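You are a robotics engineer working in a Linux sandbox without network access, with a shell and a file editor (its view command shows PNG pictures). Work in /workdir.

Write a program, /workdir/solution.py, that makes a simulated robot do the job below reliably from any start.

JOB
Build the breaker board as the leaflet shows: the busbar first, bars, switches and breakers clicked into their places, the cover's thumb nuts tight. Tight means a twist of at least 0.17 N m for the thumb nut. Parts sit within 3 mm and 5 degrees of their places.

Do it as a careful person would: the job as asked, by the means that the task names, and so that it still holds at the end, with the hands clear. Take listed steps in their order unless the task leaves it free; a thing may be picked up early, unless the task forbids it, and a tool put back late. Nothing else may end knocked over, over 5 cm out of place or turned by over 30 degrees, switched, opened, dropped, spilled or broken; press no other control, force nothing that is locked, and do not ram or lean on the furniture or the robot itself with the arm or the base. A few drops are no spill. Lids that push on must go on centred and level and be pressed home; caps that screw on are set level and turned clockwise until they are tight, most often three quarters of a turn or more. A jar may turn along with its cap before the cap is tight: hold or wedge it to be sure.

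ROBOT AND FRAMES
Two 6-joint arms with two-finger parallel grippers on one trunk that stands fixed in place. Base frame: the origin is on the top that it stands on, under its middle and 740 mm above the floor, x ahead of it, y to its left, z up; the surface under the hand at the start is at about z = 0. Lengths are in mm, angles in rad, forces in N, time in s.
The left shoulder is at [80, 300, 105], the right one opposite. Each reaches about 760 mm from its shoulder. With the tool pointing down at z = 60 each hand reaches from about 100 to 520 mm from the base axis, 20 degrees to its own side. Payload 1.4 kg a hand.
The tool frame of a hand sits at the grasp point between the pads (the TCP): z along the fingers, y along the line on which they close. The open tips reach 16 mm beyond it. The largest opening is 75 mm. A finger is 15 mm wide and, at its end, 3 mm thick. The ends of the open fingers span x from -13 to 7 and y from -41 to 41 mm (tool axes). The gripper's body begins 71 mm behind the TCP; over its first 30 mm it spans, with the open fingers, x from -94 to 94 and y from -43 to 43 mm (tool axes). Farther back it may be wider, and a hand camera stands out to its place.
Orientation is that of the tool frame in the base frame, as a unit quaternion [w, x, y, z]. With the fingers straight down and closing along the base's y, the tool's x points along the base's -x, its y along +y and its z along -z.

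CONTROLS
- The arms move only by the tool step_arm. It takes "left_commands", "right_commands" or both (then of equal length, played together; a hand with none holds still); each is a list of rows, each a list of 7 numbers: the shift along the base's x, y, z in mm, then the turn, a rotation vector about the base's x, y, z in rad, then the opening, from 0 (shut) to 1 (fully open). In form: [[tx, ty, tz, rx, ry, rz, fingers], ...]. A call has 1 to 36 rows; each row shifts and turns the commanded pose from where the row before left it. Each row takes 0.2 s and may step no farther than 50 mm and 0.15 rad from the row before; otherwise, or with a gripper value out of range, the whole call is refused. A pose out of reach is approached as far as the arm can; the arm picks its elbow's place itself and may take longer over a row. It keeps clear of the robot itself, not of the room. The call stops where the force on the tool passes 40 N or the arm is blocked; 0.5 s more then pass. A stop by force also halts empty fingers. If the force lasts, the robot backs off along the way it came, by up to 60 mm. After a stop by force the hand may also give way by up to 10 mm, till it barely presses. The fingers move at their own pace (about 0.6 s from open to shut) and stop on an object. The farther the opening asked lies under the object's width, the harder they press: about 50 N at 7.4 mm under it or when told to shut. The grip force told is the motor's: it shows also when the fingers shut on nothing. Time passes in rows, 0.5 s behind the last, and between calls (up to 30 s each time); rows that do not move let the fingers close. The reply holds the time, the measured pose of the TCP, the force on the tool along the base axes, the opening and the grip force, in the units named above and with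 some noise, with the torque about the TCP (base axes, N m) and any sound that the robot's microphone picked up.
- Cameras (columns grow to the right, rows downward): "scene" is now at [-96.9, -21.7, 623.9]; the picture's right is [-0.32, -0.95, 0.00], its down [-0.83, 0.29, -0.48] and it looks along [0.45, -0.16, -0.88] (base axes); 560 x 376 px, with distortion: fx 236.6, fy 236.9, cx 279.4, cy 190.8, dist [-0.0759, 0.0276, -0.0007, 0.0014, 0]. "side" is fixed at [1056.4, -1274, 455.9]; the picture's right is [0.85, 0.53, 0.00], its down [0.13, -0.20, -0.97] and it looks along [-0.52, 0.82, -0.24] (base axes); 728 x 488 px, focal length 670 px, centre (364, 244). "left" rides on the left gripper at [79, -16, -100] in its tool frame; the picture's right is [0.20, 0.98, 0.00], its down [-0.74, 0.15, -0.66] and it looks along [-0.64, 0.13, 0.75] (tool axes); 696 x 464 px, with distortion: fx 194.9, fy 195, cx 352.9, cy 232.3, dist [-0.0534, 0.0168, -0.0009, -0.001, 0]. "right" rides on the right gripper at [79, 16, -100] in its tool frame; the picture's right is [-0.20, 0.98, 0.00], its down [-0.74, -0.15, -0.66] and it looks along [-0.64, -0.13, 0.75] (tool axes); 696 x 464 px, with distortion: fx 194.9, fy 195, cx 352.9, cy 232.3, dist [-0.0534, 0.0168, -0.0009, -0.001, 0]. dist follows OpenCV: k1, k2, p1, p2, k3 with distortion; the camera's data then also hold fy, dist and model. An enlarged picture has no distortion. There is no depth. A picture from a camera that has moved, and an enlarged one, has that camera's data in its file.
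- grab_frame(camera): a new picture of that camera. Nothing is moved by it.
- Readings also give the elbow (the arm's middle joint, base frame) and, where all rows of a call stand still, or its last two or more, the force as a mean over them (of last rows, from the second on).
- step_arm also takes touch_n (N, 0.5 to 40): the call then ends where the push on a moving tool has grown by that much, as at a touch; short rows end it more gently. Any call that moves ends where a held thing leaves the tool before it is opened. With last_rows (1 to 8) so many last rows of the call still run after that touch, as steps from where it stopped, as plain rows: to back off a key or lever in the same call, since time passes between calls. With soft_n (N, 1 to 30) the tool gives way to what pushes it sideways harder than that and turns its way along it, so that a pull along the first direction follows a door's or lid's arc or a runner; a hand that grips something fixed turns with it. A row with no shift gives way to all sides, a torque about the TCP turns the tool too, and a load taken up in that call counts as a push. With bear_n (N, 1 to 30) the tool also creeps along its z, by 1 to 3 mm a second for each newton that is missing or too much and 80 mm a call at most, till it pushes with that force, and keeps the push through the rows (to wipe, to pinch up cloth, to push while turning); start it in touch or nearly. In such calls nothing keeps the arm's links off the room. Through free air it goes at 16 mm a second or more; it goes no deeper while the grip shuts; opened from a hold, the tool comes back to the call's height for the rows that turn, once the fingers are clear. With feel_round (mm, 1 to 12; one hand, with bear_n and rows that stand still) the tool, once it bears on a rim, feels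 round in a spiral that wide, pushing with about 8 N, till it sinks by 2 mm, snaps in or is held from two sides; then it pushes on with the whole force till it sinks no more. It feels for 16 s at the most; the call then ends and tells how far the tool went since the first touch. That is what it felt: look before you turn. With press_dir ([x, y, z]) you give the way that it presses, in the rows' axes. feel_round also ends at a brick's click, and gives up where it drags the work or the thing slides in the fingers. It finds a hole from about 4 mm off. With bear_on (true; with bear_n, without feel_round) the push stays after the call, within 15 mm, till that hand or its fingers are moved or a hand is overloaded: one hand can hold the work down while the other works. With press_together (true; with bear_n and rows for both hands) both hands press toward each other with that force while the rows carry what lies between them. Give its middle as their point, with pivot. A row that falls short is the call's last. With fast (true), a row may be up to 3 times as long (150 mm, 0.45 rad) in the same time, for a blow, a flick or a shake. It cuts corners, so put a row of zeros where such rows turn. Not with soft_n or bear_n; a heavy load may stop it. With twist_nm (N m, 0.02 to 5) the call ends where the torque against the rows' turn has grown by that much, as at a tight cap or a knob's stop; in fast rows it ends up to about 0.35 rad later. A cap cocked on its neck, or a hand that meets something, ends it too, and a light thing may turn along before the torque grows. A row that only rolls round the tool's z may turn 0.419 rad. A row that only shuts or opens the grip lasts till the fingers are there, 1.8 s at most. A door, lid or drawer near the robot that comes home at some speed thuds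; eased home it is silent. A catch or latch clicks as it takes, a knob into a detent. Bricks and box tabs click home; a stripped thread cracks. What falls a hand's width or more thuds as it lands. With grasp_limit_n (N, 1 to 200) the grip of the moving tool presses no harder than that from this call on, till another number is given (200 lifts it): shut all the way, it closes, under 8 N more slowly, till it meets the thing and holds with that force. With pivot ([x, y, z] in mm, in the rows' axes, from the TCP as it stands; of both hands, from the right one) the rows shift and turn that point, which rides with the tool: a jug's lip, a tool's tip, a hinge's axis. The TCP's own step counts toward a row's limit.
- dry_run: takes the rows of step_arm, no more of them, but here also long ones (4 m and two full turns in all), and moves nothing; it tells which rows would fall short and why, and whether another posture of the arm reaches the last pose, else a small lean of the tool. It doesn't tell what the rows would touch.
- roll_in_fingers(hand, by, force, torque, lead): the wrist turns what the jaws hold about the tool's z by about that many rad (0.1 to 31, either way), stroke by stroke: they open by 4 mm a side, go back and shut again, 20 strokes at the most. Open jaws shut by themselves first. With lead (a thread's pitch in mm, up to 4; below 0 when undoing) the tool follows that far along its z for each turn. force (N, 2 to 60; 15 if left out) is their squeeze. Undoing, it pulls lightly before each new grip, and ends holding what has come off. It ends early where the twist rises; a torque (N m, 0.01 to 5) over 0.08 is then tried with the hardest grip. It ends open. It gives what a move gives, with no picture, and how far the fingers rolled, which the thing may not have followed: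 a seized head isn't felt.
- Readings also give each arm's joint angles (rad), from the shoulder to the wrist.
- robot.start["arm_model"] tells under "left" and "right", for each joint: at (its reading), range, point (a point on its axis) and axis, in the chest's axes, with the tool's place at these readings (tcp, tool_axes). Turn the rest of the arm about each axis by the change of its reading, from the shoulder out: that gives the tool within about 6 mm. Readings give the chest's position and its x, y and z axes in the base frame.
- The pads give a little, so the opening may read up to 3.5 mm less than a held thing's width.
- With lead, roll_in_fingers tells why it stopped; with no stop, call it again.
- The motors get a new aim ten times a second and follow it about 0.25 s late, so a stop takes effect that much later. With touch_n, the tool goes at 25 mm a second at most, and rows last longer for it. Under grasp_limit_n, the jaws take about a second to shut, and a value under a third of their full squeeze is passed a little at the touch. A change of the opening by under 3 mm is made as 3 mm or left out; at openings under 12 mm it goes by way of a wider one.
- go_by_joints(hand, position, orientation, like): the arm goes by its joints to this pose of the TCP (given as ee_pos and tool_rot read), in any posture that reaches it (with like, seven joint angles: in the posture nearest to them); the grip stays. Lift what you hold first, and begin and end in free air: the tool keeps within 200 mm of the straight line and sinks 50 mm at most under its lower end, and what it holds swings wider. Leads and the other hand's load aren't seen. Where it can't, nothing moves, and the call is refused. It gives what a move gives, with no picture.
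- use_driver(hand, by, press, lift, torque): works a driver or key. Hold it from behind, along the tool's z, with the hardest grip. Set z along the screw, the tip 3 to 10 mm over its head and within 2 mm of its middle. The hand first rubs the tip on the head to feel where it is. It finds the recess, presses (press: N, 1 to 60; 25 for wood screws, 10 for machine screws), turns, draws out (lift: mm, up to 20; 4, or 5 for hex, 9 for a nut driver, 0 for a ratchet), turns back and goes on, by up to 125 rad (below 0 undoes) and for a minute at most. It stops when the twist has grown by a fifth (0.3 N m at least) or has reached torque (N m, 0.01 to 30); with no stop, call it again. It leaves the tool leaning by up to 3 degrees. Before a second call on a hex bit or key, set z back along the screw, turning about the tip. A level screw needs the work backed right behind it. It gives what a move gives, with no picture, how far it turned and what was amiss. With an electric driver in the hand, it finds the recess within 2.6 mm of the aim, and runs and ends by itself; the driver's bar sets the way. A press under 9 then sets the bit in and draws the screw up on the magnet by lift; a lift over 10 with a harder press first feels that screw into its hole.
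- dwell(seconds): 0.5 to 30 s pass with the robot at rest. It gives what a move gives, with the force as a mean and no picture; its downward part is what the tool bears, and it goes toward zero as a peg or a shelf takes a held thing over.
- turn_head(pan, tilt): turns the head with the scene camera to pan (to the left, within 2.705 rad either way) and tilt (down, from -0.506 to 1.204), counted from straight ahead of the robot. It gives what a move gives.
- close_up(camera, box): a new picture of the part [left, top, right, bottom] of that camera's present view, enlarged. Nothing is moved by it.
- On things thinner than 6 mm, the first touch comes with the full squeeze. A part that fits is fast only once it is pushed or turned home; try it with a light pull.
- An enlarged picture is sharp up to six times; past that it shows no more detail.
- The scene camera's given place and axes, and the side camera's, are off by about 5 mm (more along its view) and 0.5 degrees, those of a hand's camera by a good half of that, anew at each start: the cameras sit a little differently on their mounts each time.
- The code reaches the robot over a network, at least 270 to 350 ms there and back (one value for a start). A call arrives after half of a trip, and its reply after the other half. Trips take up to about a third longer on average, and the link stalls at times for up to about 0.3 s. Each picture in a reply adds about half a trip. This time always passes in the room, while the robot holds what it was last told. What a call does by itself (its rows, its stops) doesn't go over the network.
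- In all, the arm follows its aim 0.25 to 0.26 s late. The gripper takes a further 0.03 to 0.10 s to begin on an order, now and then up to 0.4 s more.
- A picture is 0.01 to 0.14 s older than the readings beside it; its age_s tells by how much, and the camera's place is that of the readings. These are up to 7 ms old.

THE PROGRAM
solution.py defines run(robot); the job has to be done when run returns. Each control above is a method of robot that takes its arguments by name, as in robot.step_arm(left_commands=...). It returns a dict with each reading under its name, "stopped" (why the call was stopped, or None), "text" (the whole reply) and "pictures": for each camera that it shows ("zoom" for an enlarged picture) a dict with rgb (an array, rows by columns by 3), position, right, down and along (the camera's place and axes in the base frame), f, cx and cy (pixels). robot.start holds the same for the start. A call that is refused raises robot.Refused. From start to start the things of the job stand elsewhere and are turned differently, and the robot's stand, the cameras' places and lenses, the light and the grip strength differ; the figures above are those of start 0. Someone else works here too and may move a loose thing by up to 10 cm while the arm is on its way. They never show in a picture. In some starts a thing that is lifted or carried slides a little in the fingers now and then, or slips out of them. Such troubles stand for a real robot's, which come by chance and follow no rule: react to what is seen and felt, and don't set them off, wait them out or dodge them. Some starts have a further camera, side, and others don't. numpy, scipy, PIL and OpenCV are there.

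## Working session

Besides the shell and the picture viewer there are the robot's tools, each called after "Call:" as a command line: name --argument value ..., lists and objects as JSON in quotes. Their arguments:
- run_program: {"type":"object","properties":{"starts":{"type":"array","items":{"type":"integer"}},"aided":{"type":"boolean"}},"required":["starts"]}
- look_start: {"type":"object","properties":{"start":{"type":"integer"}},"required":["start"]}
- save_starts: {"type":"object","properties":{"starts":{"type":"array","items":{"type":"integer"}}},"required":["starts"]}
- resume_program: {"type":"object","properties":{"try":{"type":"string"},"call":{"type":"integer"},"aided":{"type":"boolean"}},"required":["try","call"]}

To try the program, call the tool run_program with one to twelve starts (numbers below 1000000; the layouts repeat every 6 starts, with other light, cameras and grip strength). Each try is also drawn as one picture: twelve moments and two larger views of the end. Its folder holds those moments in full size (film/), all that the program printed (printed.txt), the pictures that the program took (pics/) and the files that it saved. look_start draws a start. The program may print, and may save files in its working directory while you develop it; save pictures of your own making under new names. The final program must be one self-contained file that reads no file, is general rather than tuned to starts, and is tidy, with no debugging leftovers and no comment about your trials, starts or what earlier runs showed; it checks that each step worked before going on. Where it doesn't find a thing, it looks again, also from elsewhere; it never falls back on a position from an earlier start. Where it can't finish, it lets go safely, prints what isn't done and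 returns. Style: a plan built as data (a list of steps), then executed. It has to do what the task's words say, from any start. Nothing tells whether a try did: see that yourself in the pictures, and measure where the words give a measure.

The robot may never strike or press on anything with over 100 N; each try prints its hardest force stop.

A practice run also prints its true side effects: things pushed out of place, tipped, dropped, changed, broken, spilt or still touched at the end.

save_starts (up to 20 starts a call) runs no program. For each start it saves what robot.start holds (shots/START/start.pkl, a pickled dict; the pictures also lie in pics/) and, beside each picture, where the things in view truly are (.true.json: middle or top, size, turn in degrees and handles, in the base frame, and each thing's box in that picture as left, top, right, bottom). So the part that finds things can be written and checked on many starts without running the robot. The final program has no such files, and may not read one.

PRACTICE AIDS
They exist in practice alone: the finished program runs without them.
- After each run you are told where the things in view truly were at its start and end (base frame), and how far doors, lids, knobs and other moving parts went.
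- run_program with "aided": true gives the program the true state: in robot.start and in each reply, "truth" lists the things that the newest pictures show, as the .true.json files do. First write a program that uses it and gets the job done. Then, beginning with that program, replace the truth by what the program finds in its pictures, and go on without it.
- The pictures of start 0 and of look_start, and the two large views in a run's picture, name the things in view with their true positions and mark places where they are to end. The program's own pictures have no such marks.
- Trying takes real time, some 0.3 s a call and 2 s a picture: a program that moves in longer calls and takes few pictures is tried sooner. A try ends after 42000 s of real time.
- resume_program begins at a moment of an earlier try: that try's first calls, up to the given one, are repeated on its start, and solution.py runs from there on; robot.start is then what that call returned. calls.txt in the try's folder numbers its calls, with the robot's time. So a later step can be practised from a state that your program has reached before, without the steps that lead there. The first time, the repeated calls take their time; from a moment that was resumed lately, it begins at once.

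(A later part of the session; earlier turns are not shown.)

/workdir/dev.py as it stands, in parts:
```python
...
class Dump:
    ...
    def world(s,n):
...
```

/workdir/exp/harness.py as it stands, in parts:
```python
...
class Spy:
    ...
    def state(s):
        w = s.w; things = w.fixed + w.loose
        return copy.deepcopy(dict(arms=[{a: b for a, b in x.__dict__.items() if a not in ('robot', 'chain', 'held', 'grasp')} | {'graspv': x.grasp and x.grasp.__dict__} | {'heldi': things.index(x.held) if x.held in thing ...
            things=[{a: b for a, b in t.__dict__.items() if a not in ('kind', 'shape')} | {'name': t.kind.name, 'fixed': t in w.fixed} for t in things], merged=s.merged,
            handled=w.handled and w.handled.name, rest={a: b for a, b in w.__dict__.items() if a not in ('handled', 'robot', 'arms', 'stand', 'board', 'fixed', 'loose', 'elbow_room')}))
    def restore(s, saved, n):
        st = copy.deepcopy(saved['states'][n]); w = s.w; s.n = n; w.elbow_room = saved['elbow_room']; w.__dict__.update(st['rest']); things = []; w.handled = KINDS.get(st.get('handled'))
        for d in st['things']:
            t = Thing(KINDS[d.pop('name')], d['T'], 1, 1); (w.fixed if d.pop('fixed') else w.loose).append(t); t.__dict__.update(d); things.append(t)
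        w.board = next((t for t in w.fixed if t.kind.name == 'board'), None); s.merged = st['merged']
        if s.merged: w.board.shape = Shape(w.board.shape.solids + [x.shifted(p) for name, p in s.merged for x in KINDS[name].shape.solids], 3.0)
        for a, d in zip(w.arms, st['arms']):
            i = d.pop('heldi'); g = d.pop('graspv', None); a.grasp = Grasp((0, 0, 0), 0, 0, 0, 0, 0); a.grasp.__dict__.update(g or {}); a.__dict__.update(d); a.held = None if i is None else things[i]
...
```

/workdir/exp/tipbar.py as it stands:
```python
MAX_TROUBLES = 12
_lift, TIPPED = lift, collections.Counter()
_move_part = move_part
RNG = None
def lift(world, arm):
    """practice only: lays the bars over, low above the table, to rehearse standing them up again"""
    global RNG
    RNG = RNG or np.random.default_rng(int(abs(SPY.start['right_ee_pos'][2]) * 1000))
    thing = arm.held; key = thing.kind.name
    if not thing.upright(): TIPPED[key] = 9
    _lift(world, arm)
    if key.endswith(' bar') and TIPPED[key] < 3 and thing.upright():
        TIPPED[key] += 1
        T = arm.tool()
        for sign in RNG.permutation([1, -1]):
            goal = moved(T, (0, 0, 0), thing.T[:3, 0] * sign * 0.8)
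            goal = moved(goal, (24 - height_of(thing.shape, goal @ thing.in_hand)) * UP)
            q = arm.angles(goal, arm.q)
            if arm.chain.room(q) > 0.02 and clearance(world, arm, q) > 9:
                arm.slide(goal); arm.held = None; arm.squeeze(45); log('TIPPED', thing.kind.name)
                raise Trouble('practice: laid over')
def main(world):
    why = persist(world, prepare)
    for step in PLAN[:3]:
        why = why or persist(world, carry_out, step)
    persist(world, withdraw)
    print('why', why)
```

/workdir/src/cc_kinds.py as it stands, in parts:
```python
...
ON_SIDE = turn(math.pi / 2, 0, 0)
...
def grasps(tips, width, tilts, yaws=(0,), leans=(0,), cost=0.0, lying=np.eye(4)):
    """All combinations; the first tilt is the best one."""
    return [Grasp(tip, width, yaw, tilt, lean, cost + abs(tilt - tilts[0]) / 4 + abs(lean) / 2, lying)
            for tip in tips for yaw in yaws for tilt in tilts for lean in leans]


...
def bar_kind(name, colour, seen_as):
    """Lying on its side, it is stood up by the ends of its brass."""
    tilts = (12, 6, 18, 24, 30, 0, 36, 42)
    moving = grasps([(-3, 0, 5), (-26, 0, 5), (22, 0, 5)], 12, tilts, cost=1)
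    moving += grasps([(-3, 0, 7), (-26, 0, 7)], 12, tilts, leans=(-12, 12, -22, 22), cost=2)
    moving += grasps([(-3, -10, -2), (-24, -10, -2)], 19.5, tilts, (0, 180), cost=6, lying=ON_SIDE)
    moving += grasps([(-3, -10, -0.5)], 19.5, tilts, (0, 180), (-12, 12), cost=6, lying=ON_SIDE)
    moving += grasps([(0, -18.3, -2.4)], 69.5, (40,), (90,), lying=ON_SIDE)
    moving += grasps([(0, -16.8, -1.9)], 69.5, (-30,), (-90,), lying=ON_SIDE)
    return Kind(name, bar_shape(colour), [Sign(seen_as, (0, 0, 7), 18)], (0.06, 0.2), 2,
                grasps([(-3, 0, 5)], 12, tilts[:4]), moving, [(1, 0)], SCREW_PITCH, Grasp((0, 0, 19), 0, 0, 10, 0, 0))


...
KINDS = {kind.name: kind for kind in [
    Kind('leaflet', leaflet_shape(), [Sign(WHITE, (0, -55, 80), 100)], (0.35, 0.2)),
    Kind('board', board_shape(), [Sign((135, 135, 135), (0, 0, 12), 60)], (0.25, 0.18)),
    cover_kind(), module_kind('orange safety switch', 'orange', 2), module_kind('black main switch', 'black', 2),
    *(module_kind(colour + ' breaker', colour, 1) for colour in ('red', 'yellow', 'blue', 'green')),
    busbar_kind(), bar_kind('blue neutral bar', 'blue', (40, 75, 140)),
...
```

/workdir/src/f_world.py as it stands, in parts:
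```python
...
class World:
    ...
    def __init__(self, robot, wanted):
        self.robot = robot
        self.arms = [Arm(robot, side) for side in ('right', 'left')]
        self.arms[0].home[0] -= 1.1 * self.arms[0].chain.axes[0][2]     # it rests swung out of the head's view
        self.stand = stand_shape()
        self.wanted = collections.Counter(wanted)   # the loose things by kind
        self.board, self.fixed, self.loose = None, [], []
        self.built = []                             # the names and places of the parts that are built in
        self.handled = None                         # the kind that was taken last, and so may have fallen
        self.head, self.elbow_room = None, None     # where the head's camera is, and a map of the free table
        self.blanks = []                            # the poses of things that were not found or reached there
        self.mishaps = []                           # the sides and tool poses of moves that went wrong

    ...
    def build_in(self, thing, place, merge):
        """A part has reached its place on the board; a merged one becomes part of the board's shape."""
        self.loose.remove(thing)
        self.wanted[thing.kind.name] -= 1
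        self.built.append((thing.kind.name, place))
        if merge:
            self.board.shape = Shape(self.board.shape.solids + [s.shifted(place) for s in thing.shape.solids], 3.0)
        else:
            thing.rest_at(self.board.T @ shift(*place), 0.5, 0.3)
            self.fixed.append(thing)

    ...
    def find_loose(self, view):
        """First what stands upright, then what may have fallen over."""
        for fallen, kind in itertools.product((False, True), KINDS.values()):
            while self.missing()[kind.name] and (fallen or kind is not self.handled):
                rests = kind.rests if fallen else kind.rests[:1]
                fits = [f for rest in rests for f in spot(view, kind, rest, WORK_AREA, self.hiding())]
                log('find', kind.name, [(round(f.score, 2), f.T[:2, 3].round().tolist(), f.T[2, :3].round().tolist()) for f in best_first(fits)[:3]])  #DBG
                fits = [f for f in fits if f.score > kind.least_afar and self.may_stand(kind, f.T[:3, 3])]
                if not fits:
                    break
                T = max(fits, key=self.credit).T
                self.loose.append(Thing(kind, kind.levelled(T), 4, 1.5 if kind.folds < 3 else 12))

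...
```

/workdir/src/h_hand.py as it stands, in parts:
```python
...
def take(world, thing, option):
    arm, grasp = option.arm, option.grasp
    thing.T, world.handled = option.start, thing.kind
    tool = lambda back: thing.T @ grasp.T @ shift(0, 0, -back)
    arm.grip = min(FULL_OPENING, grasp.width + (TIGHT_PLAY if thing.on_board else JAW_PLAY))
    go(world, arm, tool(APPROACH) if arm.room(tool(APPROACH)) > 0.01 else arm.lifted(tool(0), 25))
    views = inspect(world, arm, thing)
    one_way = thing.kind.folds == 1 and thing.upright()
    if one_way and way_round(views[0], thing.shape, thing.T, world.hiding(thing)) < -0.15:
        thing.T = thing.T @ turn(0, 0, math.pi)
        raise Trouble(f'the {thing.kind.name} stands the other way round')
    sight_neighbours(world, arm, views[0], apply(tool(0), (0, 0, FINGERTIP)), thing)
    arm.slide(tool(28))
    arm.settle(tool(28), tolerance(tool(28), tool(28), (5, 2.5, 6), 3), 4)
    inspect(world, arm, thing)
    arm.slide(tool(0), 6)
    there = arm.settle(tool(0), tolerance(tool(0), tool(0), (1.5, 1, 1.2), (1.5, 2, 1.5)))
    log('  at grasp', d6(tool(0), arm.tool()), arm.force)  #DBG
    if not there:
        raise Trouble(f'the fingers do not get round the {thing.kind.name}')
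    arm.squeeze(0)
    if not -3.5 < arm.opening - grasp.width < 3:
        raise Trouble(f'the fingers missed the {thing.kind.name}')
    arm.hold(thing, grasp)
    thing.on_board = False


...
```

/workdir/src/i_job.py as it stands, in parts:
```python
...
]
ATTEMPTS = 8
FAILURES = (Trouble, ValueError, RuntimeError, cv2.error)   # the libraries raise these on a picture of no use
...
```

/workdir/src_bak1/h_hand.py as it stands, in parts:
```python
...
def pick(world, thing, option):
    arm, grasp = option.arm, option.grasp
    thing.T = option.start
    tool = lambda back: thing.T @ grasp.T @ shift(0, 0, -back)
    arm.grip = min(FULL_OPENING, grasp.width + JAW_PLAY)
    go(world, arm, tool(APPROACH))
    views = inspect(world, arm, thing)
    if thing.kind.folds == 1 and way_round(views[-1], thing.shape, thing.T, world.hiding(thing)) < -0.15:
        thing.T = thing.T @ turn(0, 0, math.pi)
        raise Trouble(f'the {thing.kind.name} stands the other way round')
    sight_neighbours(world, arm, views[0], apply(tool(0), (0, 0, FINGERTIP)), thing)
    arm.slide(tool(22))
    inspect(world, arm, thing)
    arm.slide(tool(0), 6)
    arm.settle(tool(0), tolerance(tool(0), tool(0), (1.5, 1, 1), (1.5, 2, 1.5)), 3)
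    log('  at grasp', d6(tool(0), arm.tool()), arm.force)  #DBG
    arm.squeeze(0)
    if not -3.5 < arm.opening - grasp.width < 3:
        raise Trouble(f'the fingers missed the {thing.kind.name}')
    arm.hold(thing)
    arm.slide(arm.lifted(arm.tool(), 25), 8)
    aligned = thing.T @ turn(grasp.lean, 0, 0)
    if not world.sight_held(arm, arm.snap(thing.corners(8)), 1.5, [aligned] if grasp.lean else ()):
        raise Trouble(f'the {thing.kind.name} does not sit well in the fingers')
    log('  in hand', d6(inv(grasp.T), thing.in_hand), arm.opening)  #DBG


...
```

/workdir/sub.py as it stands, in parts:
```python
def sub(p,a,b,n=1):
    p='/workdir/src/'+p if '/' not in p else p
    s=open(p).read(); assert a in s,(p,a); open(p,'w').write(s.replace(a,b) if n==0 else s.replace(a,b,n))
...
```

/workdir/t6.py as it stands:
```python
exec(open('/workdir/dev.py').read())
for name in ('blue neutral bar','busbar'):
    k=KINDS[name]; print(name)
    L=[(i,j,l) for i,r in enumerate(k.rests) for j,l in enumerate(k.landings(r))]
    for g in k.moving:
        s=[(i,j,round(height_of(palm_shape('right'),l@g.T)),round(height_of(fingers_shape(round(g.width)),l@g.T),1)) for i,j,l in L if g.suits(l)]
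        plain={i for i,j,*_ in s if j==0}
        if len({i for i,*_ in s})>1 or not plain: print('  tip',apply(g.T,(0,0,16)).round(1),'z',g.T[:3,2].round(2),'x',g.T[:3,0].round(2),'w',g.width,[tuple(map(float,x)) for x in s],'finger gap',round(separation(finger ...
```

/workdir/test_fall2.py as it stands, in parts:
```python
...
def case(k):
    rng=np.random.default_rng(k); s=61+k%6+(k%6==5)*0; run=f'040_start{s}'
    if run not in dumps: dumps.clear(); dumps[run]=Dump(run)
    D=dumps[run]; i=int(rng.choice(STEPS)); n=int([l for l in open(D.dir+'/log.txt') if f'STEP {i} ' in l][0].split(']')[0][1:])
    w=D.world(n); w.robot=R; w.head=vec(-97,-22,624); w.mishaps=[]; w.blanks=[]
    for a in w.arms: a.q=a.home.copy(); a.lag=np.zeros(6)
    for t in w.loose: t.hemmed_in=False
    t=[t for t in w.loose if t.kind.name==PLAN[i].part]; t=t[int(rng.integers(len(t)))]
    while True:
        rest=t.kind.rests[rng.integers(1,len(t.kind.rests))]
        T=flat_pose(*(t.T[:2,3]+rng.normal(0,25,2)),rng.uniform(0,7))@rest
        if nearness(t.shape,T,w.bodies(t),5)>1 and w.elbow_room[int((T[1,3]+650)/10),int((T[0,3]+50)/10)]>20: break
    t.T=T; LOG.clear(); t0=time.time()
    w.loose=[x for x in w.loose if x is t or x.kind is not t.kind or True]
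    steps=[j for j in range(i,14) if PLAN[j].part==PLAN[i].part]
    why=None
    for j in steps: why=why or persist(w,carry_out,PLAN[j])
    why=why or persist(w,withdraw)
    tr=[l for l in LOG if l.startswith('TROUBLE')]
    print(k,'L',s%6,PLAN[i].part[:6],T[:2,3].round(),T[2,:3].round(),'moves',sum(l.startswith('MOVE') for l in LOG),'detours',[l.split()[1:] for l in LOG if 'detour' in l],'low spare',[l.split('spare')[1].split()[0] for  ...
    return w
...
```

Call:
run_program --starts '[125,126,127,128]' --aided true

```text
start 125: the program ran to its end; ended at 569 s after 234 calls; force stops 0; side effects: none; picture: runs/053_start125/film.png
truly, at the start (base frame, mm): comb busbar middle [472.0, -414.0, 10.0], turned -22.0 degrees; breaker board cover middle [673.0, -363.0, 41.0], turned -47.0 degrees; blue neutral bar middle [502.0, -354.0, 10.0], turned -45.0 degrees; green earth bar middle [596.0, -449.0, 10.0], turned -49.0 degrees; black main switch middle [388.0, 103.0, 37.0], turned -14.0 degrees; orange safety switch middle [193.0, -221.0, 37.0], turned -75.0 degrees; red breaker middle [133.0, 12.0, 37.0], turned -58.0 degrees; yellow breaker middle [257.0, -43.0, 37.0], turned -45.0 degrees; yellow breaker middle [49.0, 95.0, 37.0], turned -30.0 degrees; blue breaker middle [189.0, -6.0, 37.0], turned -47.0 degrees; blue breaker middle [135.0, 103.0, 37.0], turned -60.0 degrees; green breaker middle [243.0, 146.0, 37.0], turned -74.0 degrees; thumb nut middle [302.0, -237.0, 9.0], turned -45.0 degrees; thumb nut middle [323.0, -296.0, 9.0], turned -54.0 degrees; torch middle [297.0, 410.0, 22.0], turned -25.0 degrees; leaflet middle [739.0, -100.0, 133.0], turned -49.0 degrees
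truly, at the end (base frame, mm): comb busbar middle [384.0, -181.0, 14.0], turned -45.0 degrees; breaker board cover middle [674.0, -362.0, 41.0], turned -48.0 degrees; blue neutral bar middle [518.0, -333.0, 6.0], turned -57.0 degrees; green earth bar middle [602.0, -439.0, 10.0], turned -49.0 degrees; black main switch middle [388.0, 103.0, 37.0], turned -14.0 degrees; orange safety switch middle [193.0, -221.0, 37.0], turned -75.0 degrees; red breaker middle [133.0, 12.0, 37.0], turned -58.0 degrees; yellow breaker middle [257.0, -43.0, 37.0], turned -45.0 degrees; yellow breaker middle [49.0, 95.0, 37.0], turned -30.0 degrees; blue breaker middle [189.0, -6.0, 37.0], turned -47.0 degrees; blue breaker middle [135.0, 103.0, 37.0], turned -60.0 degrees; green breaker middle [243.0, 146.0, 37.0], turned -74.0 degrees; thumb nut middle [302.0, -237.0, 9.0], turned -45.0 degrees; thumb nut middle [323.0, -296.0, 9.0], turned -54.0 degrees; torch middle [297.0, 410.0, 22.0], turned -25.0 degrees
[85] TROUBLE practice: laid over
Setback: practice: laid over.
[113] TROUBLE practice: laid over
Setback: practice: laid over.
[130] TROUBLE the hand does not reach there
Setback: the hand does not reach there.
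[147] TROUBLE the blue neutral bar is not where it was
Setback: the blue neutral bar is not where it was.
[164] TROUBLE the hand does not reach there
Setback: the hand does not reach there.
[181] TROUBLE the blue neutral bar is not where it was
Setback: the blue neutral bar is not where it was.
[214] TROUBLE practice: laid over
Setback: practice: laid over.
[231] TROUBLE the blue neutral bar is not where it was
Setback: the blue neutral bar is not where it was.
why the blue neutral bar is not where it was
calls 234 pics 141 sim 569s real 727s cpu 250s built 1

start 126: the program ran to its end; ended at 786 s after 437 calls; force stops 0; side effects: none; picture: runs/053_start126/film.png
truly, at the start (base frame, mm): comb busbar middle [437.0, -408.0, 10.0], turned -21.0 degrees; breaker board cover middle [661.0, -305.0, 41.0], turned -43.0 degrees; blue neutral bar middle [491.0, -336.0, 10.0], turned -57.0 degrees; green earth bar middle [594.0, -419.0, 10.0], turned -34.0 degrees; black main switch middle [326.0, 147.0, 37.0], turned -11.0 degrees; orange safety switch middle [213.0, -238.0, 37.0], turned -66.0 degrees; red breaker middle [219.0, -54.0, 37.0], turned -54.0 degrees; yellow breaker middle [360.0, 1.0, 37.0], turned -58.0 degrees; yellow breaker middle [123.0, 44.0, 37.0], turned -71.0 degrees; blue breaker middle [126.0, -107.0, 37.0], turned -72.0 degrees; blue breaker middle [220.0, 194.0, 37.0], turned -43.0 degrees; green breaker middle [335.0, 50.0, 37.0], turned -49.0 degrees; thumb nut middle [300.0, -280.0, 9.0], turned -62.0 degrees; thumb nut middle [367.0, -284.0, 9.0], turned -48.0 degrees; torch middle [297.0, 410.0, 22.0], turned -25.0 degrees; leaflet middle [639.0, 34.0, 133.0], turned -44.0 degrees
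truly, at the end (base frame, mm): comb busbar middle [384.0, -182.0, 14.0], turned -45.0 degrees; breaker board cover middle [423.0, -449.0, 41.0], turned 8.0 degrees; blue neutral bar middle [421.0, -76.0, 28.0], turned 135.0 degrees; green earth bar middle [489.0, -144.0, 28.0], turned -45.0 degrees; black main switch middle [326.0, 147.0, 37.0], turned -11.0 degrees; orange safety switch middle [213.0, -238.0, 37.0], turned -66.0 degrees; red breaker middle [219.0, -54.0, 37.0], turned -54.0 degrees; yellow breaker middle [360.0, 1.0, 37.0], turned -58.0 degrees; yellow breaker middle [123.0, 44.0, 37.0], turned -71.0 degrees; blue breaker middle [126.0, -107.0, 37.0], turned -72.0 degrees; blue breaker middle [220.0, 194.0, 37.0], turned -43.0 degrees; green breaker middle [335.0, 50.0, 37.0], turned -49.0 degrees; thumb nut middle [300.0, -280.0, 9.0], turned -62.0 degrees; thumb nut middle [367.0, -284.0, 9.0], turned -48.0 degrees; torch middle [297.0, 410.0, 22.0], turned -25.0 degrees; leaflet middle [639.0, 34.0, 133.0], turned -44.0 degrees
[92] TROUBLE practice: laid over
Setback: practice: laid over.
[143] TROUBLE the fingers do not get round the blue neutral bar
Setback: the fingers do not get round the blue neutral bar.
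[165] TROUBLE the fingers do not get round the blue neutral bar
Setback: the fingers do not get round the blue neutral bar.
[310] TROUBLE practice: laid over
Setback: practice: laid over.
[342] TROUBLE practice: laid over
Setback: practice: laid over.
why None
calls 437 pics 207 sim 786s real 946s cpu 231s built 3

start 127: the program ran to its end; ended at 968 s after 523 calls; force stops 0; side effects: none; picture: runs/053_start127/film.png
truly, at the start (base frame, mm): comb busbar middle [339.0, -476.0, 10.0], turned -59.0 degrees; breaker board cover middle [636.0, -340.0, 41.0], turned -42.0 degrees; blue neutral bar middle [468.0, -399.0, 10.0], turned -45.0 degrees; green earth bar middle [534.0, -513.0, 10.0], turned -39.0 degrees; black main switch middle [251.0, 72.0, 37.0], turned -30.0 degrees; orange safety switch middle [128.0, -158.0, 37.0], turned -37.0 degrees; red breaker middle [36.0, -86.0, 37.0], turned -53.0 degrees; yellow breaker middle [200.0, -57.0, 37.0], turned -27.0 degrees; yellow breaker middle [59.0, 113.0, 37.0], turned -73.0 degrees; blue breaker middle [240.0, -100.0, 37.0], turned -28.0 degrees; blue breaker middle [111.0, -2.0, 37.0], turned -29.0 degrees; green breaker middle [184.0, 124.0, 37.0], turned -67.0 degrees; thumb nut middle [266.0, -270.0, 9.0], turned -37.0 degrees; thumb nut middle [320.0, -323.0, 9.0], turned -39.0 degrees; torch middle [262.0, 375.0, 22.0], turned -25.0 degrees; leaflet middle [648.0, -26.0, 133.0], turned -46.0 degrees
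truly, at the end (base frame, mm): comb busbar middle [349.0, -217.0, 14.0], turned -45.0 degrees; breaker board cover middle [636.0, -340.0, 41.0], turned -42.0 degrees; blue neutral bar middle [386.0, -112.0, 28.0], turned 135.0 degrees; green earth bar middle [454.0, -180.0, 28.0], turned 135.0 degrees; black main switch middle [251.0, 72.0, 37.0], turned -30.0 degrees; orange safety switch middle [128.0, -158.0, 37.0], turned -37.0 degrees; red breaker middle [36.0, -86.0, 37.0], turned -53.0 degrees; yellow breaker middle [200.0, -57.0, 37.0], turned -27.0 degrees; yellow breaker middle [59.0, 113.0, 37.0], turned -73.0 degrees; blue breaker middle [240.0, -100.0, 37.0], turned -28.0 degrees; blue breaker middle [111.0, -2.0, 37.0], turned -29.0 degrees; green breaker middle [184.0, 124.0, 37.0], turned -67.0 degrees; thumb nut middle [266.0, -270.0, 9.0], turned -37.0 degrees; thumb nut middle [320.0, -323.0, 9.0], turned -39.0 degrees; torch middle [262.0, 375.0, 22.0], turned -25.0 degrees; leaflet middle [648.0, -26.0, 133.0], turned -46.0 degrees
[92] TROUBLE practice: laid over
Setback: practice: laid over.
[121] TROUBLE practice: laid over
Setback: practice: laid over.
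[174] TROUBLE the fingers do not get round the blue neutral bar
Setback: the fingers do not get round the blue neutral bar.
[198] TROUBLE the fingers do not get round the blue neutral bar
Setback: the fingers do not get round the blue neutral bar.
[366] TROUBLE practice: laid over
Setback: practice: laid over.
[399] TROUBLE practice: laid over
Setback: practice: laid over.
why None
calls 523 pics 234 sim 968s real 1134s cpu 258s built 3

start 128: the program ran to its end; ended at 712 s after 394 calls; force stops 0; side effects: none; picture: runs/053_start128/film.png
truly, at the start (base frame, mm): comb busbar middle [376.0, -443.0, 10.0], turned -40.0 degrees; breaker board cover middle [665.0, -325.0, 41.0], turned -51.0 degrees; blue neutral bar middle [430.0, -337.0, 10.0], turned -37.0 degrees; green earth bar middle [556.0, -447.0, 10.0], turned -52.0 degrees; black main switch middle [261.0, 43.0, 37.0], turned -41.0 degrees; orange safety switch middle [213.0, -216.0, 37.0], turned -62.0 degrees; red breaker middle [110.0, 21.0, 37.0], turned -65.0 degrees; yellow breaker middle [375.0, 37.0, 37.0], turned -46.0 degrees; yellow breaker middle [58.0, 90.0, 37.0], turned -66.0 degrees; blue breaker middle [153.0, -20.0, 37.0], turned -31.0 degrees; blue breaker middle [278.0, 195.0, 37.0], turned -63.0 degrees; green breaker middle [354.0, 105.0, 37.0], turned -45.0 degrees; thumb nut middle [288.0, -248.0, 9.0], turned -64.0 degrees; thumb nut middle [353.0, -311.0, 9.0], turned -60.0 degrees; torch middle [297.0, 410.0, 22.0], turned -25.0 degrees; leaflet middle [638.0, 48.0, 133.0], turned -46.0 degrees
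truly, at the end (base frame, mm): comb busbar middle [384.0, -181.0, 14.0], turned -45.0 degrees; breaker board cover middle [665.0, -325.0, 41.0], turned -51.0 degrees; blue neutral bar middle [421.0, -76.0, 28.0], turned -45.0 degrees; green earth bar middle [489.0, -144.0, 28.0], turned 135.0 degrees; black main switch middle [261.0, 43.0, 37.0], turned -41.0 degrees; orange safety switch middle [213.0, -216.0, 37.0], turned -62.0 degrees; red breaker middle [110.0, 21.0, 37.0], turned -65.0 degrees; yellow breaker middle [375.0, 37.0, 37.0], turned -46.0 degrees; yellow breaker middle [58.0, 90.0, 37.0], turned -66.0 degrees; blue breaker middle [153.0, -20.0, 37.0], turned -31.0 degrees; blue breaker middle [278.0, 195.0, 37.0], turned -63.0 degrees; green breaker middle [354.0, 105.0, 37.0], turned -45.0 degrees; thumb nut middle [288.0, -248.0, 9.0], turned -64.0 degrees; thumb nut middle [353.0, -311.0, 9.0], turned -60.0 degrees; torch middle [297.0, 410.0, 22.0], turned -25.0 degrees; leaflet middle [638.0, 48.0, 133.0], turned -46.0 degrees
[72] TROUBLE the blue neutral bar is not where it was
Setback: the blue neutral bar is not where it was.
[103] TROUBLE practice: laid over
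Setback: practice: laid over.
[231] TROUBLE practice: laid over
Setback: practice: laid over.
[262] TROUBLE practice: laid over
Setback: practice: laid over.
why None
calls 394 pics 177 sim 712s real 829s cpu 173s built 3
```

```bash
cd /workdir && grep "truth blue neutral\|truth green earth\|find blue n\|TROUBLE\|MOVE\|match \(blue n\|green e\)\|surprise\|travel" runs/053_start125/log.txt | sed 's/np.float64//g; s/  */ /g' | cut -c1-170 | awk -F'[][]' '$2>=112' | head -70; for s in 126 127 128; do echo; grep "at grasp\|TROUBLE\|MOVE\|in hand" runs/053_start$s/log.txt | sed 's/  */ /g' | cut -c1-130 | awk -F'[][]' '$2>=92 && $2<270' | head -24; done
```

```text
[112] truth blue neutral bar [509.0, -341.0, 34.0] -57.0 {'tilt': 45, 'foot_top_z': [22.0, 45.0]}
[113] truth blue neutral bar [518.0, -333.0, 6.0] -57.0 {'tilt': 90, 'foot_top_z': [0.0, 12.0]}
[113] TROUBLE practice: laid over
[115] travel right [ 211. -603. 125.] height 0 spare 0.0 margins [ 2. 22.]
[127] find blue neutral bar [(0.49, [506.0, -333.0], [0.0, 1.0, 0.0]), ((0.18), [511.0, -330.0], [0.0, -0.0, 1.0]), ((0.0), [766.0, -397.0], [0.0, 0.0, 1.0])]
[127] MOVE green earth bar [ 590. -443.6] right cost 10.4 tip [-26. 0. 7.] tilt 17 lean 12 w 12 [ 460. -530.]
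[127] travel right [ 555. -423. 65.] height 0 spare 0.0 margins [22. 22.]
[130] match green earth bar [(0.34, 903)] [ 5.2 5. 4. -1.4 0.2 0. ]
[130] TROUBLE the hand does not reach there
[132] travel right [ 208. -604. 122.] height 0 spare 0.0 margins [19. 22.]
[144] find blue neutral bar [((0.18), [511.0, -330.0], [0.0, -0.0, 1.0]), ((0.0), [742.0, -388.0], [0.0, 0.0, 1.0]), ((0.0), [13.0, 234.0], [0.0, -0.0, 1.0])]
[144] MOVE blue neutral bar [ 510.8 -329.8] right cost 9.8 tip [-26. 0. 5.] tilt 24 lean 0 w 12 [ 490. -380.]
[144] travel right [ 484. -287. 61.] height 70 spare 1 margins [22 22]
[147] match blue neutral bar [(0.13, 830)] [-2.8 1.1 3.2 0. -0.4 0.2]
[147] TROUBLE the blue neutral bar is not where it was
[149] travel right [ 209. -604. 124.] height 0 spare 1 margins [22 22]
[161] find blue neutral bar [(0.49, [506.0, -333.0], [0.0, 1.0, 0.0]), ((0.18), [511.0, -330.0], [0.0, -0.0, 1.0]), ((0.0), [761.0, -392.0], [-0.0, 0.0, 1.0])]
[161] MOVE green earth bar [ 590. -443.6] right cost 14.0 tip [-26. 0. 7.] tilt 17 lean 12 w 12 [ 460. -530.]
[161] travel right [ 555. -423. 65.] height 0 spare 0.0 margins [22. 22.]
[164] match green earth bar [(0.28, 878)] [ 6.5 4.2 3.8 -1.5 0.2 0. ]
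[164] TROUBLE the hand does not reach there
[166] travel right [ 211. -608. 122.] height 0 spare 0.0 margins [12. 22.]
[178] find blue neutral bar [((0.18), [511.0, -330.0], [0.0, -0.0, 1.0]), ((0.01), [12.0, 65.0], [0.0, 0.0, 1.0]), ((0.0), [738.0, -394.0], [0.0, -0.0, 1.0])]
[178] MOVE blue neutral bar [ 510.7 -329.7] right cost 14.0 tip [-26. 0. 7.] tilt 13 lean 12 w 12 [ 490. -380.]
[178] travel right [ 483. -309. 66.] height 0 spare 0.0 margins [22. 16.]
[181] match blue neutral bar [(0.12, 843)] [-1.7 1.4 5.3 0.5 -0.6 0. ]
[181] TROUBLE the blue neutral bar is not where it was
[183] travel right [ 210. -607. 123.] height 0 spare 1 margins [22 22]
[195] find blue neutral bar [(0.49, [506.0, -333.0], [0.0, 1.0, 0.0]), ((0.18), [511.0, -330.0], [0.0, -0.0, 1.0]), ((0.04), [665.0, -213.0], [0.0, 1.0, -0.0])]
[195] MOVE green earth bar [ 590. -443.6] right cost 18.8 tip [-26. 0. 7.] tilt 32 lean 12 w 12 [ 460. -530.]
[195] travel right [ 544. -408. 59.] height 0 spare 0.0 margins [22. 18.]
[198] match green earth bar [(0.35, 821)] [ 5.2 1.8 -0.1 -0.9 -0.1 0. ]
[203] match green earth bar [(0.34, 801)] [ 1.4 -2.3 0.3 0.1 0. -0.3]
[209] truth green earth bar [595.0, -449.0, 10.0] -49.0 {'tilt': 11, 'foot_top_z': [0.0, 21.0]}
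[210] truth green earth bar [595.0, -449.0, 24.0] -49.0 {'tilt': 10, 'foot_top_z': [13.0, 35.0]}
[212] match green earth bar [(0.26, 383)] [-1.6 -1.5 1.6 2. 0.6 -0.6]
[213] truth green earth bar [600.0, -445.0, 40.0] -51.0 {'tilt': 56, 'foot_top_z': [29.0, 51.0]}
[214] truth green earth bar [602.0, -439.0, 10.0] -49.0 {'tilt': 0, 'foot_top_z': [0.0, 19.0]}
[214] TROUBLE practice: laid over
[216] travel right [ 210. -607. 123.] height 0 spare 0.0 margins [ 1. 22.]
[228] find blue neutral bar [((0.18), [511.0, -330.0], [0.0, -0.0, 1.0]), ((0.0), [761.0, -392.0], [-0.0, 0.0, 1.0])]
[228] MOVE blue neutral bar [ 510.8 -329.8] right cost 17.0 tip [-26. 0. 7.] tilt 13 lean 12 w 12 [ 490. -380.]
[228] travel right [ 483. -309. 66.] height 0 spare 0.0 margins [22. 16.]
[231] match blue neutral bar [(0.11, 843)] [-0.8 1.2 2.7 0.5 -0.3 -0.1]
[231] TROUBLE the blue neutral bar is not where it was
[233] travel right [ 210. -607. 123.] height 0 spare 1 margins [22 22]

[92] TROUBLE practice: laid over
[106] MOVE blue neutral bar [ 511.3 -319.6] right cost 25.2 tip [-3. -0. 10.] tilt 102 lean 12 w 20 [ 409.8 -381.6]
[114] at grasp [-0.7 0.3 0.1 0.1 -0.1 0.1] [-2.1 0.5 -0.1]
[118] in hand [ 1. -0.8 0.7 -0.7 0.2 -0.1] 18.4
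[132] MOVE blue neutral bar [ 409.1 -381. ] right cost 4.0 tip [ 0. -2. 18.] tilt 50 lean 0 w 70 [ 399.7 -437.6]
[143] at grasp [ 2.8 -1.5 -3.5 0.5 0.8 0.7] [-11. 4.6 13.1]
[143] TROUBLE the fingers do not get round the blue neutral bar
[157] MOVE blue neutral bar [ 411.1 -381.4] right cost 7.0 tip [ 0. -2. 18.] tilt 50 lean 0 w 70 [ 399.7 -437.6]
[165] at grasp [ 5.7 -0. -6.6 0.7 1.7 0.9] [-11.5 4.7 13.5]
[165] TROUBLE the fingers do not get round the blue neutral bar
[179] MOVE blue neutral bar [ 411.1 -381.4] right cost 8.8 tip [-3. -2. 10.] tilt 90 lean 0 w 20 [ 402.3 -370.3]
[188] at grasp [0.2 0.6 0.3 0.1 0.2 0.2] [-1.6 0.6 0.9]
[192] in hand [ 2. -2.5 0.8 0.3 -0. 1.6] 17.6
[203] MOVE blue neutral bar [ 401.2 -370.7] right cost 3.2 tip [ 0. -2. 17.] tilt 60 lean 0 w 70 [ 427.6 -379.3]
[221] at grasp [-0.3 -0.5 -1.1 0. -0.1 0. ] [-3.3 -0.6 4.2]
[227] in hand [-6.7 1. -0.6 -0.5 1.3 -1.6] 70.6
[238] MOVE blue neutral bar [ 437.7 -371.9] right cost 0.0 tip [-3. 0. 5.] tilt 12 lean 0 w 12 direct
[252] at grasp [-0.4 -0.7 -0.7 -0. 0.1 0. ] [-0.2 -0.5 -0.3]
[262] in hand [-0.4 -0.2 -0.1 -0.2 -0.2 -0. ] 11.2

[92] TROUBLE practice: laid over
[106] MOVE blue neutral bar [ 485.8 -377.3] right cost 5.3 tip [-3. 0. 5.] tilt 12 lean 0 w 12 direct
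[115] at grasp [-0. 0.3 0. -0. -0.4 0.1] [-1.1 -0.5 -0.6]
[119] in hand [-0.1 0. 1.1 -0.1 -0. 0.2] 11.1
[121] TROUBLE practice: laid over
[135] MOVE blue neutral bar [ 496.5 -367.8] right cost 20.0 tip [-3. -0. 10.] tilt 102 lean 12 w 20 [ 409.7 -412.4]
[143] at grasp [ 0.4 -0.7 -0.1 -0.5 0.5 0.5] [ 0.3 -0.2 0.9]
[147] in hand [ 0.7 0.6 0.4 -1. -0.1 -0.1] 18.4
[162] MOVE blue neutral bar [ 408.2 -412.7] right cost 3.8 tip [ 0. -2. 18.] tilt 50 lean 0 w 70 [ 399.9 -467.5]
[174] at grasp [ 1.5 -0.4 -1.8 -0.3 0.3 -0.2] [-10.4 2.2 12.3]
[174] TROUBLE the fingers do not get round the blue neutral bar
[188] MOVE blue neutral bar [ 410.5 -411.7] right cost 7.0 tip [ 0. -2. 18.] tilt 50 lean 0 w 70 [ 399.9 -467.5]
[198] at grasp [ 0.9 -0.9 -1.5 0. 0.3 0.6] [-10.4 4.8 13.5]
[198] TROUBLE the fingers do not get round the blue neutral bar
[212] MOVE blue neutral bar [ 411.7 -412.2] right cost 8.8 tip [-3. -2. 10.] tilt 90 lean 0 w 20 [ 403.1 -400.5]
[222] at grasp [-0.8 -0.1 -0.7 -0. -0.4 0.4] [-0.5 0.3 0.2]
[226] in hand [-1. -2.9 0.7 0.2 0.7 0.7] 17.9
[238] MOVE blue neutral bar [ 401.6 -401.5] right cost 3.7 tip [ 0. -2. 17.] tilt 60 lean 0 w 70 [ 397.8 -438.9]
[257] at grasp [ 0.7 0.8 -0.4 0. 0.1 0.2] [-1. 1. 2.7]
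[263] in hand [-0.1 -1.7 -1.3 -6.1 -0.1 0.4] 66.8

[97] at grasp [-0.9 -0.2 -0.1 0. -0.1 0.3] [-1.2 0. -0.6]
[101] in hand [-0.4 0.3 -0.9 0. -0.4 0.2] 11.0
[103] TROUBLE practice: laid over
[117] MOVE blue neutral bar [ 364.5 -387. ] right cost 2.8 tip [ 0. -2. 18.] tilt 50 lean 0 w 70 [ 339.5 -377.6]
[131] at grasp [-0.3 0.7 -0.3 0.1 -0.1 0.1] [-1.1 -0.9 4. ]
[137] in hand [ 1.8 -1.1 -1.5 0.3 0.6 0.5] 70.8
[156] MOVE blue neutral bar [ 336.1 -380.9] right cost 0.0 tip [-3. 0. 5.] tilt 12 lean 0 w 12 direct
[165] at grasp [-0.1 0.1 -1.1 0.2 -0.2 -0.1] [ 0. -0.2 0.7]
[169] in hand [ 0.8 0.2 -0.5 1.2 0. 0.3] 11.0
[201] MOVE green earth bar [ 548.4 -438.1] right cost 0.0 tip [-3. 0. 5.] tilt 12 lean 0 w 12 direct
[223] at grasp [ 1.2 -1.1 1.1 0.3 -0.1 -0.1] [-2.7 1.6 -0.7]
[229] in hand [-1.7 0. -2. -0.5 0. 0.2] 11.0
[231] TROUBLE practice: laid over
[245] MOVE green earth bar [ 563.4 -430.2] right cost 6.0 tip [-3. 0. 5.] tilt 18 lean 0 w 12 direct
[256] at grasp [ 0.5 -0.2 0.1 0.6 -0.6 -0. ] [-3. 0.4 -1.7]
[260] in hand [ 0.5 0.3 1. 0.4 -0.1 0.4] 11.0
[262] TROUBLE practice: laid over
```

```bash
cd /workdir && grep -n "handled" src/*.py exp/harness.py test_*.py dev.py | cut -c1-220; cat > t.py <<'E'
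from sub import *
sub('src/f_world.py',"        self.handled = None                         # the kind that was taken last, and so may have fallen","        self.handled = set()                        # the names of the parts that were reached for, and may have fallen")
sub('src/f_world.py',"(fallen or kind is not self.handled)","(fallen or kind.name not in self.handled)")
sub('src/f_world.py',"        self.loose.remove(thing)\n","        self.loose.remove(thing)\n        self.handled.discard(thing.kind.name)\n")
sub('src/h_hand.py',"    thing.T, world.handled = option.start, thing.kind\n","    thing.T = option.start\n    world.handled.add(thing.kind.name)\n")
sub('src/i_job.py',"ATTEMPTS = 8","ATTEMPTS = 12")
sub('src/cc_kinds.py',"grasps([(0, -18.3, -2.4)], 69.5, (40,), (90,), lying=ON_SIDE)","grasps([(0, -20, -2.4)], 69.5, (40,), (90,), cost=2, lying=ON_SIDE)")
sub('exp/harness.py',"handled=w.handled and w.handled.name, rest={a: b for a, b in w.__dict__.items() if a not in ('handled', ","rest={a: b for a, b in w.__dict__.items() if a not in (")
sub('exp/harness.py',"; w.handled = KINDS.get(st.get('handled'))","")
E
PYTHONPATH=. python3 t.py; python3 t6.py | grep "w 69" | cut -c1-220; sed -i 's/w.mishaps=\[\]; w.blanks=\[\]/w.mishaps=[]; w.blanks=[]; w.handled=set()/' test_fall.py test_fall2.py; timeout 500 python3 test_fall2.py "range(0,36)" "[1,2]" > o1.txt 2>&1; grep -c " ok " o1.txt; grep -v " ok {}" o1.txt; sed -i 's/^MAX_TROUBLES = 12/MAX_TROUBLES = 16/' exp/tipbar.py; ./mk exp/tipbar.py
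```

```text
src/f_world.py:49:        self.handled = None                         # the kind that was taken last, and so may have fallen
src/f_world.py:99:            while self.missing()[kind.name] and (fallen or kind is not self.handled):
src/h_hand.py:53:    thing.T, world.handled = option.start, thing.kind
exp/harness.py:25:            handled=w.handled and w.handled.name, rest={a: b for a, b in w.__dict__.items() if a not in ('handled', 'robot', 'arms', 'stand', 'board', 'fixed', 'loose', 'elbow_room')}))
exp/harness.py:27:        st = copy.deepcopy(saved['states'][n]); w = s.w; s.n = n; w.elbow_room = saved['elbow_room']; w.__dict__.update(st['rest']); things = []; w.handled = KINDS.get(st.get('handled'))
  tip [ 0.  -2.4 20. ] z [ 0.   -0.77 -0.64] x [-0.   -0.64  0.77] w 69.5 [(0.0, 1.0, 23.0, 17.5), (1.0, 0.0, 19.0, 1.2), (1.0, 2.0, 57.0, 6.8)] finger gap 2.3
  tip [ 0.  -1.9 16.8] z [-0.   -0.87 -0.5 ] x [-0.    0.5  -0.87] w 69.5 [(0.0, 1.0, 19.0, 14.5), (1.0, 0.0, 19.0, 1.9), (1.0, 2.0, 51.0, 7.0)] finger gap 0.8
36
```

Call:
run_program --starts '[125,129,130,131]' --aided true

```text
start 125: the program ran to its end; ended at 699 s after 392 calls; force stops 0; side effects: none; picture: runs/054_start125/film.png
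truly, at the start (base frame, mm): comb busbar middle [472.0, -414.0, 10.0], turned -22.0 degrees; breaker board cover middle [673.0, -363.0, 41.0], turned -47.0 degrees; blue neutral bar middle [502.0, -354.0, 10.0], turned -45.0 degrees; green earth bar middle [596.0, -449.0, 10.0], turned -49.0 degrees; black main switch middle [388.0, 103.0, 37.0], turned -14.0 degrees; orange safety switch middle [193.0, -221.0, 37.0], turned -75.0 degrees; red breaker middle [133.0, 12.0, 37.0], turned -58.0 degrees; yellow breaker middle [257.0, -43.0, 37.0], turned -45.0 degrees; yellow breaker middle [49.0, 95.0, 37.0], turned -30.0 degrees; blue breaker middle [189.0, -6.0, 37.0], turned -47.0 degrees; blue breaker middle [135.0, 103.0, 37.0], turned -60.0 degrees; green breaker middle [243.0, 146.0, 37.0], turned -74.0 degrees; thumb nut middle [302.0, -237.0, 9.0], turned -45.0 degrees; thumb nut middle [323.0, -296.0, 9.0], turned -54.0 degrees; torch middle [297.0, 410.0, 22.0], turned -25.0 degrees; leaflet middle [739.0, -100.0, 133.0], turned -49.0 degrees
truly, at the end (base frame, mm): comb busbar middle [384.0, -181.0, 14.0], turned -45.0 degrees; breaker board cover middle [406.0, -450.0, 41.0], turned 6.0 degrees; blue neutral bar middle [421.0, -76.0, 28.0], turned -45.0 degrees; green earth bar middle [489.0, -144.0, 28.0], turned -45.0 degrees; black main switch middle [388.0, 103.0, 37.0], turned -14.0 degrees; orange safety switch middle [193.0, -221.0, 37.0], turned -75.0 degrees; red breaker middle [133.0, 12.0, 37.0], turned -58.0 degrees; yellow breaker middle [257.0, -43.0, 37.0], turned -45.0 degrees; yellow breaker middle [49.0, 95.0, 37.0], turned -30.0 degrees; blue breaker middle [189.0, -6.0, 37.0], turned -47.0 degrees; blue breaker middle [135.0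, 103.0, 37.0], turned -60.0 degrees; green breaker middle [243.0, 146.0, 37.0], turned -74.0 degrees; thumb nut middle [302.0, -237.0, 9.0], turned -45.0 degrees; thumb nut middle [323.0, -296.0, 9.0], turned -54.0 degrees; torch middle [297.0, 410.0, 22.0], turned -25.0 degrees
[88] TROUBLE practice: laid over
Setback: practice: laid over.
[129] TROUBLE a part has slipped out of the fingers
Setback: a part has slipped out of the fingers.
[256] TROUBLE practice: laid over
Setback: practice: laid over.
why None
calls 392 pics 175 sim 699s real 820s cpu 159s built 3

start 129: the program ran to its end; ended at 718 s after 424 calls; force stops 0; side effects: none; picture: runs/054_start129/film.png
truly, at the start (base frame, mm): comb busbar middle [418.0, -408.0, 10.0], turned -59.0 degrees; breaker board cover middle [700.0, -302.0, 41.0], turned -52.0 degrees; blue neutral bar middle [506.0, -327.0, 10.0], turned -72.0 degrees; green earth bar middle [575.0, -491.0, 10.0], turned -14.0 degrees; black main switch middle [353.0, 155.0, 37.0], turned -73.0 degrees; orange safety switch middle [176.0, -94.0, 37.0], turned -67.0 degrees; red breaker middle [133.0, 23.0, 37.0], turned -64.0 degrees; yellow breaker middle [402.0, 74.0, 37.0], turned -40.0 degrees; yellow breaker middle [84.0, -78.0, 37.0], turned -41.0 degrees; blue breaker middle [240.0, 24.0, 37.0], turned -28.0 degrees; blue breaker middle [120.0, 130.0, 37.0], turned -67.0 degrees; green breaker middle [202.0, 101.0, 37.0], turned -59.0 degrees; thumb nut middle [259.0, -195.0, 9.0], turned -23.0 degrees; thumb nut middle [280.0, -247.0, 9.0], turned -27.0 degrees; torch middle [297.0, 410.0, 22.0], turned -25.0 degrees; leaflet middle [656.0, 61.0, 133.0], turned -46.0 degrees
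truly, at the end (base frame, mm): comb busbar middle [384.0, -182.0, 14.0], turned -45.0 degrees; breaker board cover middle [700.0, -302.0, 41.0], turned -52.0 degrees; blue neutral bar middle [421.0, -76.0, 28.0], turned 135.0 degrees; green earth bar middle [489.0, -144.0, 28.0], turned -45.0 degrees; black main switch middle [353.0, 155.0, 37.0], turned -73.0 degrees; orange safety switch middle [176.0, -94.0, 37.0], turned -67.0 degrees; red breaker middle [133.0, 23.0, 37.0], turned -64.0 degrees; yellow breaker middle [402.0, 74.0, 37.0], turned -40.0 degrees; yellow breaker middle [84.0, -78.0, 37.0], turned -41.0 degrees; blue breaker middle [240.0, 24.0, 37.0], turned -28.0 degrees; blue breaker middle [120.0, 130.0, 37.0], turned -67.0 degrees; green breaker middle [202.0, 101.0, 37.0], turned -59.0 degrees; thumb nut middle [259.0, -195.0, 9.0], turned -23.0 degrees; thumb nut middle [280.0, -247.0, 9.0], turned -27.0 degrees; torch middle [297.0, 410.0, 22.0], turned -25.0 degrees; leaflet middle [656.0, 61.0, 133.0], turned -46.0 degrees
[102] TROUBLE practice: laid over
Setback: practice: laid over.
[266] TROUBLE practice: laid over
Setback: practice: laid over.
[283] TROUBLE the green earth bar is not where it was
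Setback: the green earth bar is not where it was.
why None
calls 424 pics 176 sim 718s real 813s cpu 152s built 3

start 130: the program ran to its end; ended at 563 s after 330 calls; force stops 0; side effects: none; picture: runs/054_start130/film.png
truly, at the start (base frame, mm): comb busbar middle [410.0, -455.0, 10.0], turned -76.0 degrees; breaker board cover middle [675.0, -326.0, 41.0], turned -45.0 degrees; blue neutral bar middle [496.0, -322.0, 10.0], turned -52.0 degrees; green earth bar middle [567.0, -396.0, 10.0], turned -73.0 degrees; black main switch middle [302.0, 95.0, 37.0], turned -63.0 degrees; orange safety switch middle [176.0, -131.0, 37.0], turned -34.0 degrees; red breaker middle [117.0, 18.0, 37.0], turned -65.0 degrees; yellow breaker middle [347.0, 23.0, 37.0], turned -73.0 degrees; yellow breaker middle [67.0, 110.0, 37.0], turned -11.0 degrees; blue breaker middle [97.0, -111.0, 37.0], turned -46.0 degrees; blue breaker middle [166.0, -4.0, 37.0], turned -43.0 degrees; green breaker middle [213.0, 140.0, 37.0], turned -41.0 degrees; thumb nut middle [275.0, -78.0, 9.0], turned -57.0 degrees; thumb nut middle [297.0, -233.0, 9.0], turned -47.0 degrees; torch middle [297.0, 410.0, 22.0], turned -25.0 degrees; leaflet middle [700.0, -44.0, 133.0], turned -47.0 degrees
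truly, at the end (base frame, mm): comb busbar middle [385.0, -182.0, 14.0], turned -45.0 degrees; breaker board cover middle [675.0, -326.0, 41.0], turned -45.0 degrees; blue neutral bar middle [421.0, -76.0, 28.0], turned -45.0 degrees; green earth bar middle [489.0, -144.0, 28.0], turned -46.0 degrees; black main switch middle [302.0, 95.0, 37.0], turned -63.0 degrees; orange safety switch middle [176.0, -131.0, 37.0], turned -34.0 degrees; red breaker middle [117.0, 18.0, 37.0], turned -65.0 degrees; yellow breaker middle [347.0, 23.0, 37.0], turned -73.0 degrees; yellow breaker middle [67.0, 110.0, 37.0], turned -11.0 degrees; blue breaker middle [97.0, -111.0, 37.0], turned -46.0 degrees; blue breaker middle [166.0, -4.0, 37.0], turned -43.0 degrees; green breaker middle [213.0, 140.0, 37.0], turned -41.0 degrees; thumb nut middle [275.0, -78.0, 9.0], turned -57.0 degrees; thumb nut middle [297.0, -233.0, 9.0], turned -47.0 degrees; torch middle [297.0, 410.0, 22.0], turned -25.0 degrees
[88] TROUBLE practice: laid over
Setback: practice: laid over.
[185] TROUBLE the green earth bar is not where it was
Setback: the green earth bar is not where it was.
[212] TROUBLE practice: laid over
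Setback: practice: laid over.
why None
calls 330 pics 157 sim 562s real 675s cpu 146s built 3

start 131: the program ran to its end; ended at 4820 s after 2757 calls; force stops 0; side effects: none; picture: runs/054_start131/film.png
truly, at the start (base frame, mm): comb busbar middle [472.0, -414.0, 10.0], turned -22.0 degrees; breaker board cover middle [673.0, -363.0, 41.0], turned -47.0 degrees; blue neutral bar middle [502.0, -354.0, 10.0], turned -45.0 degrees; green earth bar middle [596.0, -449.0, 10.0], turned -49.0 degrees; black main switch middle [388.0, 103.0, 37.0], turned -14.0 degrees; orange safety switch middle [193.0, -221.0, 37.0], turned -75.0 degrees; red breaker middle [133.0, 12.0, 37.0], turned -58.0 degrees; yellow breaker middle [257.0, -43.0, 37.0], turned -45.0 degrees; yellow breaker middle [49.0, 95.0, 37.0], turned -30.0 degrees; blue breaker middle [189.0, -6.0, 37.0], turned -47.0 degrees; blue breaker middle [135.0, 103.0, 37.0], turned -60.0 degrees; green breaker middle [243.0, 146.0, 37.0], turned -74.0 degrees; thumb nut middle [302.0, -237.0, 9.0], turned -45.0 degrees; thumb nut middle [323.0, -296.0, 9.0], turned -54.0 degrees; torch middle [297.0, 410.0, 22.0], turned -25.0 degrees; leaflet middle [739.0, -100.0, 133.0], turned -49.0 degrees
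truly, at the end (base frame, mm): comb busbar middle [384.0, -181.0, 14.0], turned -45.0 degrees; breaker board cover middle [350.0, -440.0, 41.0], turned 2.0 degrees; blue neutral bar middle [421.0, -76.0, 28.0], turned -45.0 degrees; green earth bar middle [528.0, -346.0, 6.0], turned -43.0 degrees; black main switch middle [388.0, 103.0, 37.0], turned -14.0 degrees; orange safety switch middle [193.0, -221.0, 37.0], turned -75.0 degrees; red breaker middle [133.0, 12.0, 37.0], turned -58.0 degrees; yellow breaker middle [257.0, -43.0, 37.0], turned -45.0 degrees; yellow breaker middle [49.0, 95.0, 37.0], turned -30.0 degrees; blue breaker middle [189.0, -6.0, 37.0], turned -47.0 degrees; blue breaker middle [135.0, 103.0, 37.0], turned -60.0 degrees; green breaker middle [243.0, 146.0, 37.0], turned -74.0 degrees; thumb nut middle [302.0, -237.0, 9.0], turned -45.0 degrees; thumb nut middle [323.0, -296.0, 9.0], turned -54.0 degrees; torch middle [297.0, 410.0, 22.0], turned -25.0 degrees
[86] TROUBLE practice: laid over
Setback: practice: laid over.
[118] TROUBLE practice: laid over
Setback: practice: laid over.
[230] TROUBLE the hand does not reach there
Setback: the hand does not reach there.
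[247] TROUBLE the hand does not reach there
Setback: the hand does not reach there.
[285] TROUBLE the green earth bar does not sit well in the fingers
Setback: the green earth bar does not sit well in the fingers.
[326] TROUBLE practice: laid over
Setback: practice: laid over.
[632] TROUBLE the green earth bar cannot be brought within reach
Setback: the green earth bar cannot be brought within reach.
[942] TROUBLE the green earth bar cannot be brought within reach
Setback: the green earth bar cannot be brought within reach.
[1250] TROUBLE the green earth bar cannot be brought within reach
Setback: the green earth bar cannot be brought within reach.
[1550] TROUBLE the green earth bar cannot be brought within reach
Setback: the green earth bar cannot be brought within reach.
[1862] TROUBLE the green earth bar cannot be brought within reach
Setback: the green earth bar cannot be brought within reach.
[2163] TROUBLE the green earth bar cannot be brought within reach
Setback: the green earth bar cannot be brought within reach.
[2461] TROUBLE the green earth bar cannot be brought within reach
Setback: the green earth bar cannot be brought within reach.
[2754] TROUBLE the green earth bar cannot be brought within reach
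Setback: the green earth bar cannot be brought within reach.
why the green earth bar cannot be brought within reach
calls 2757 pics 1071 sim 4820s real 5574s cpu 1319s built 2
```

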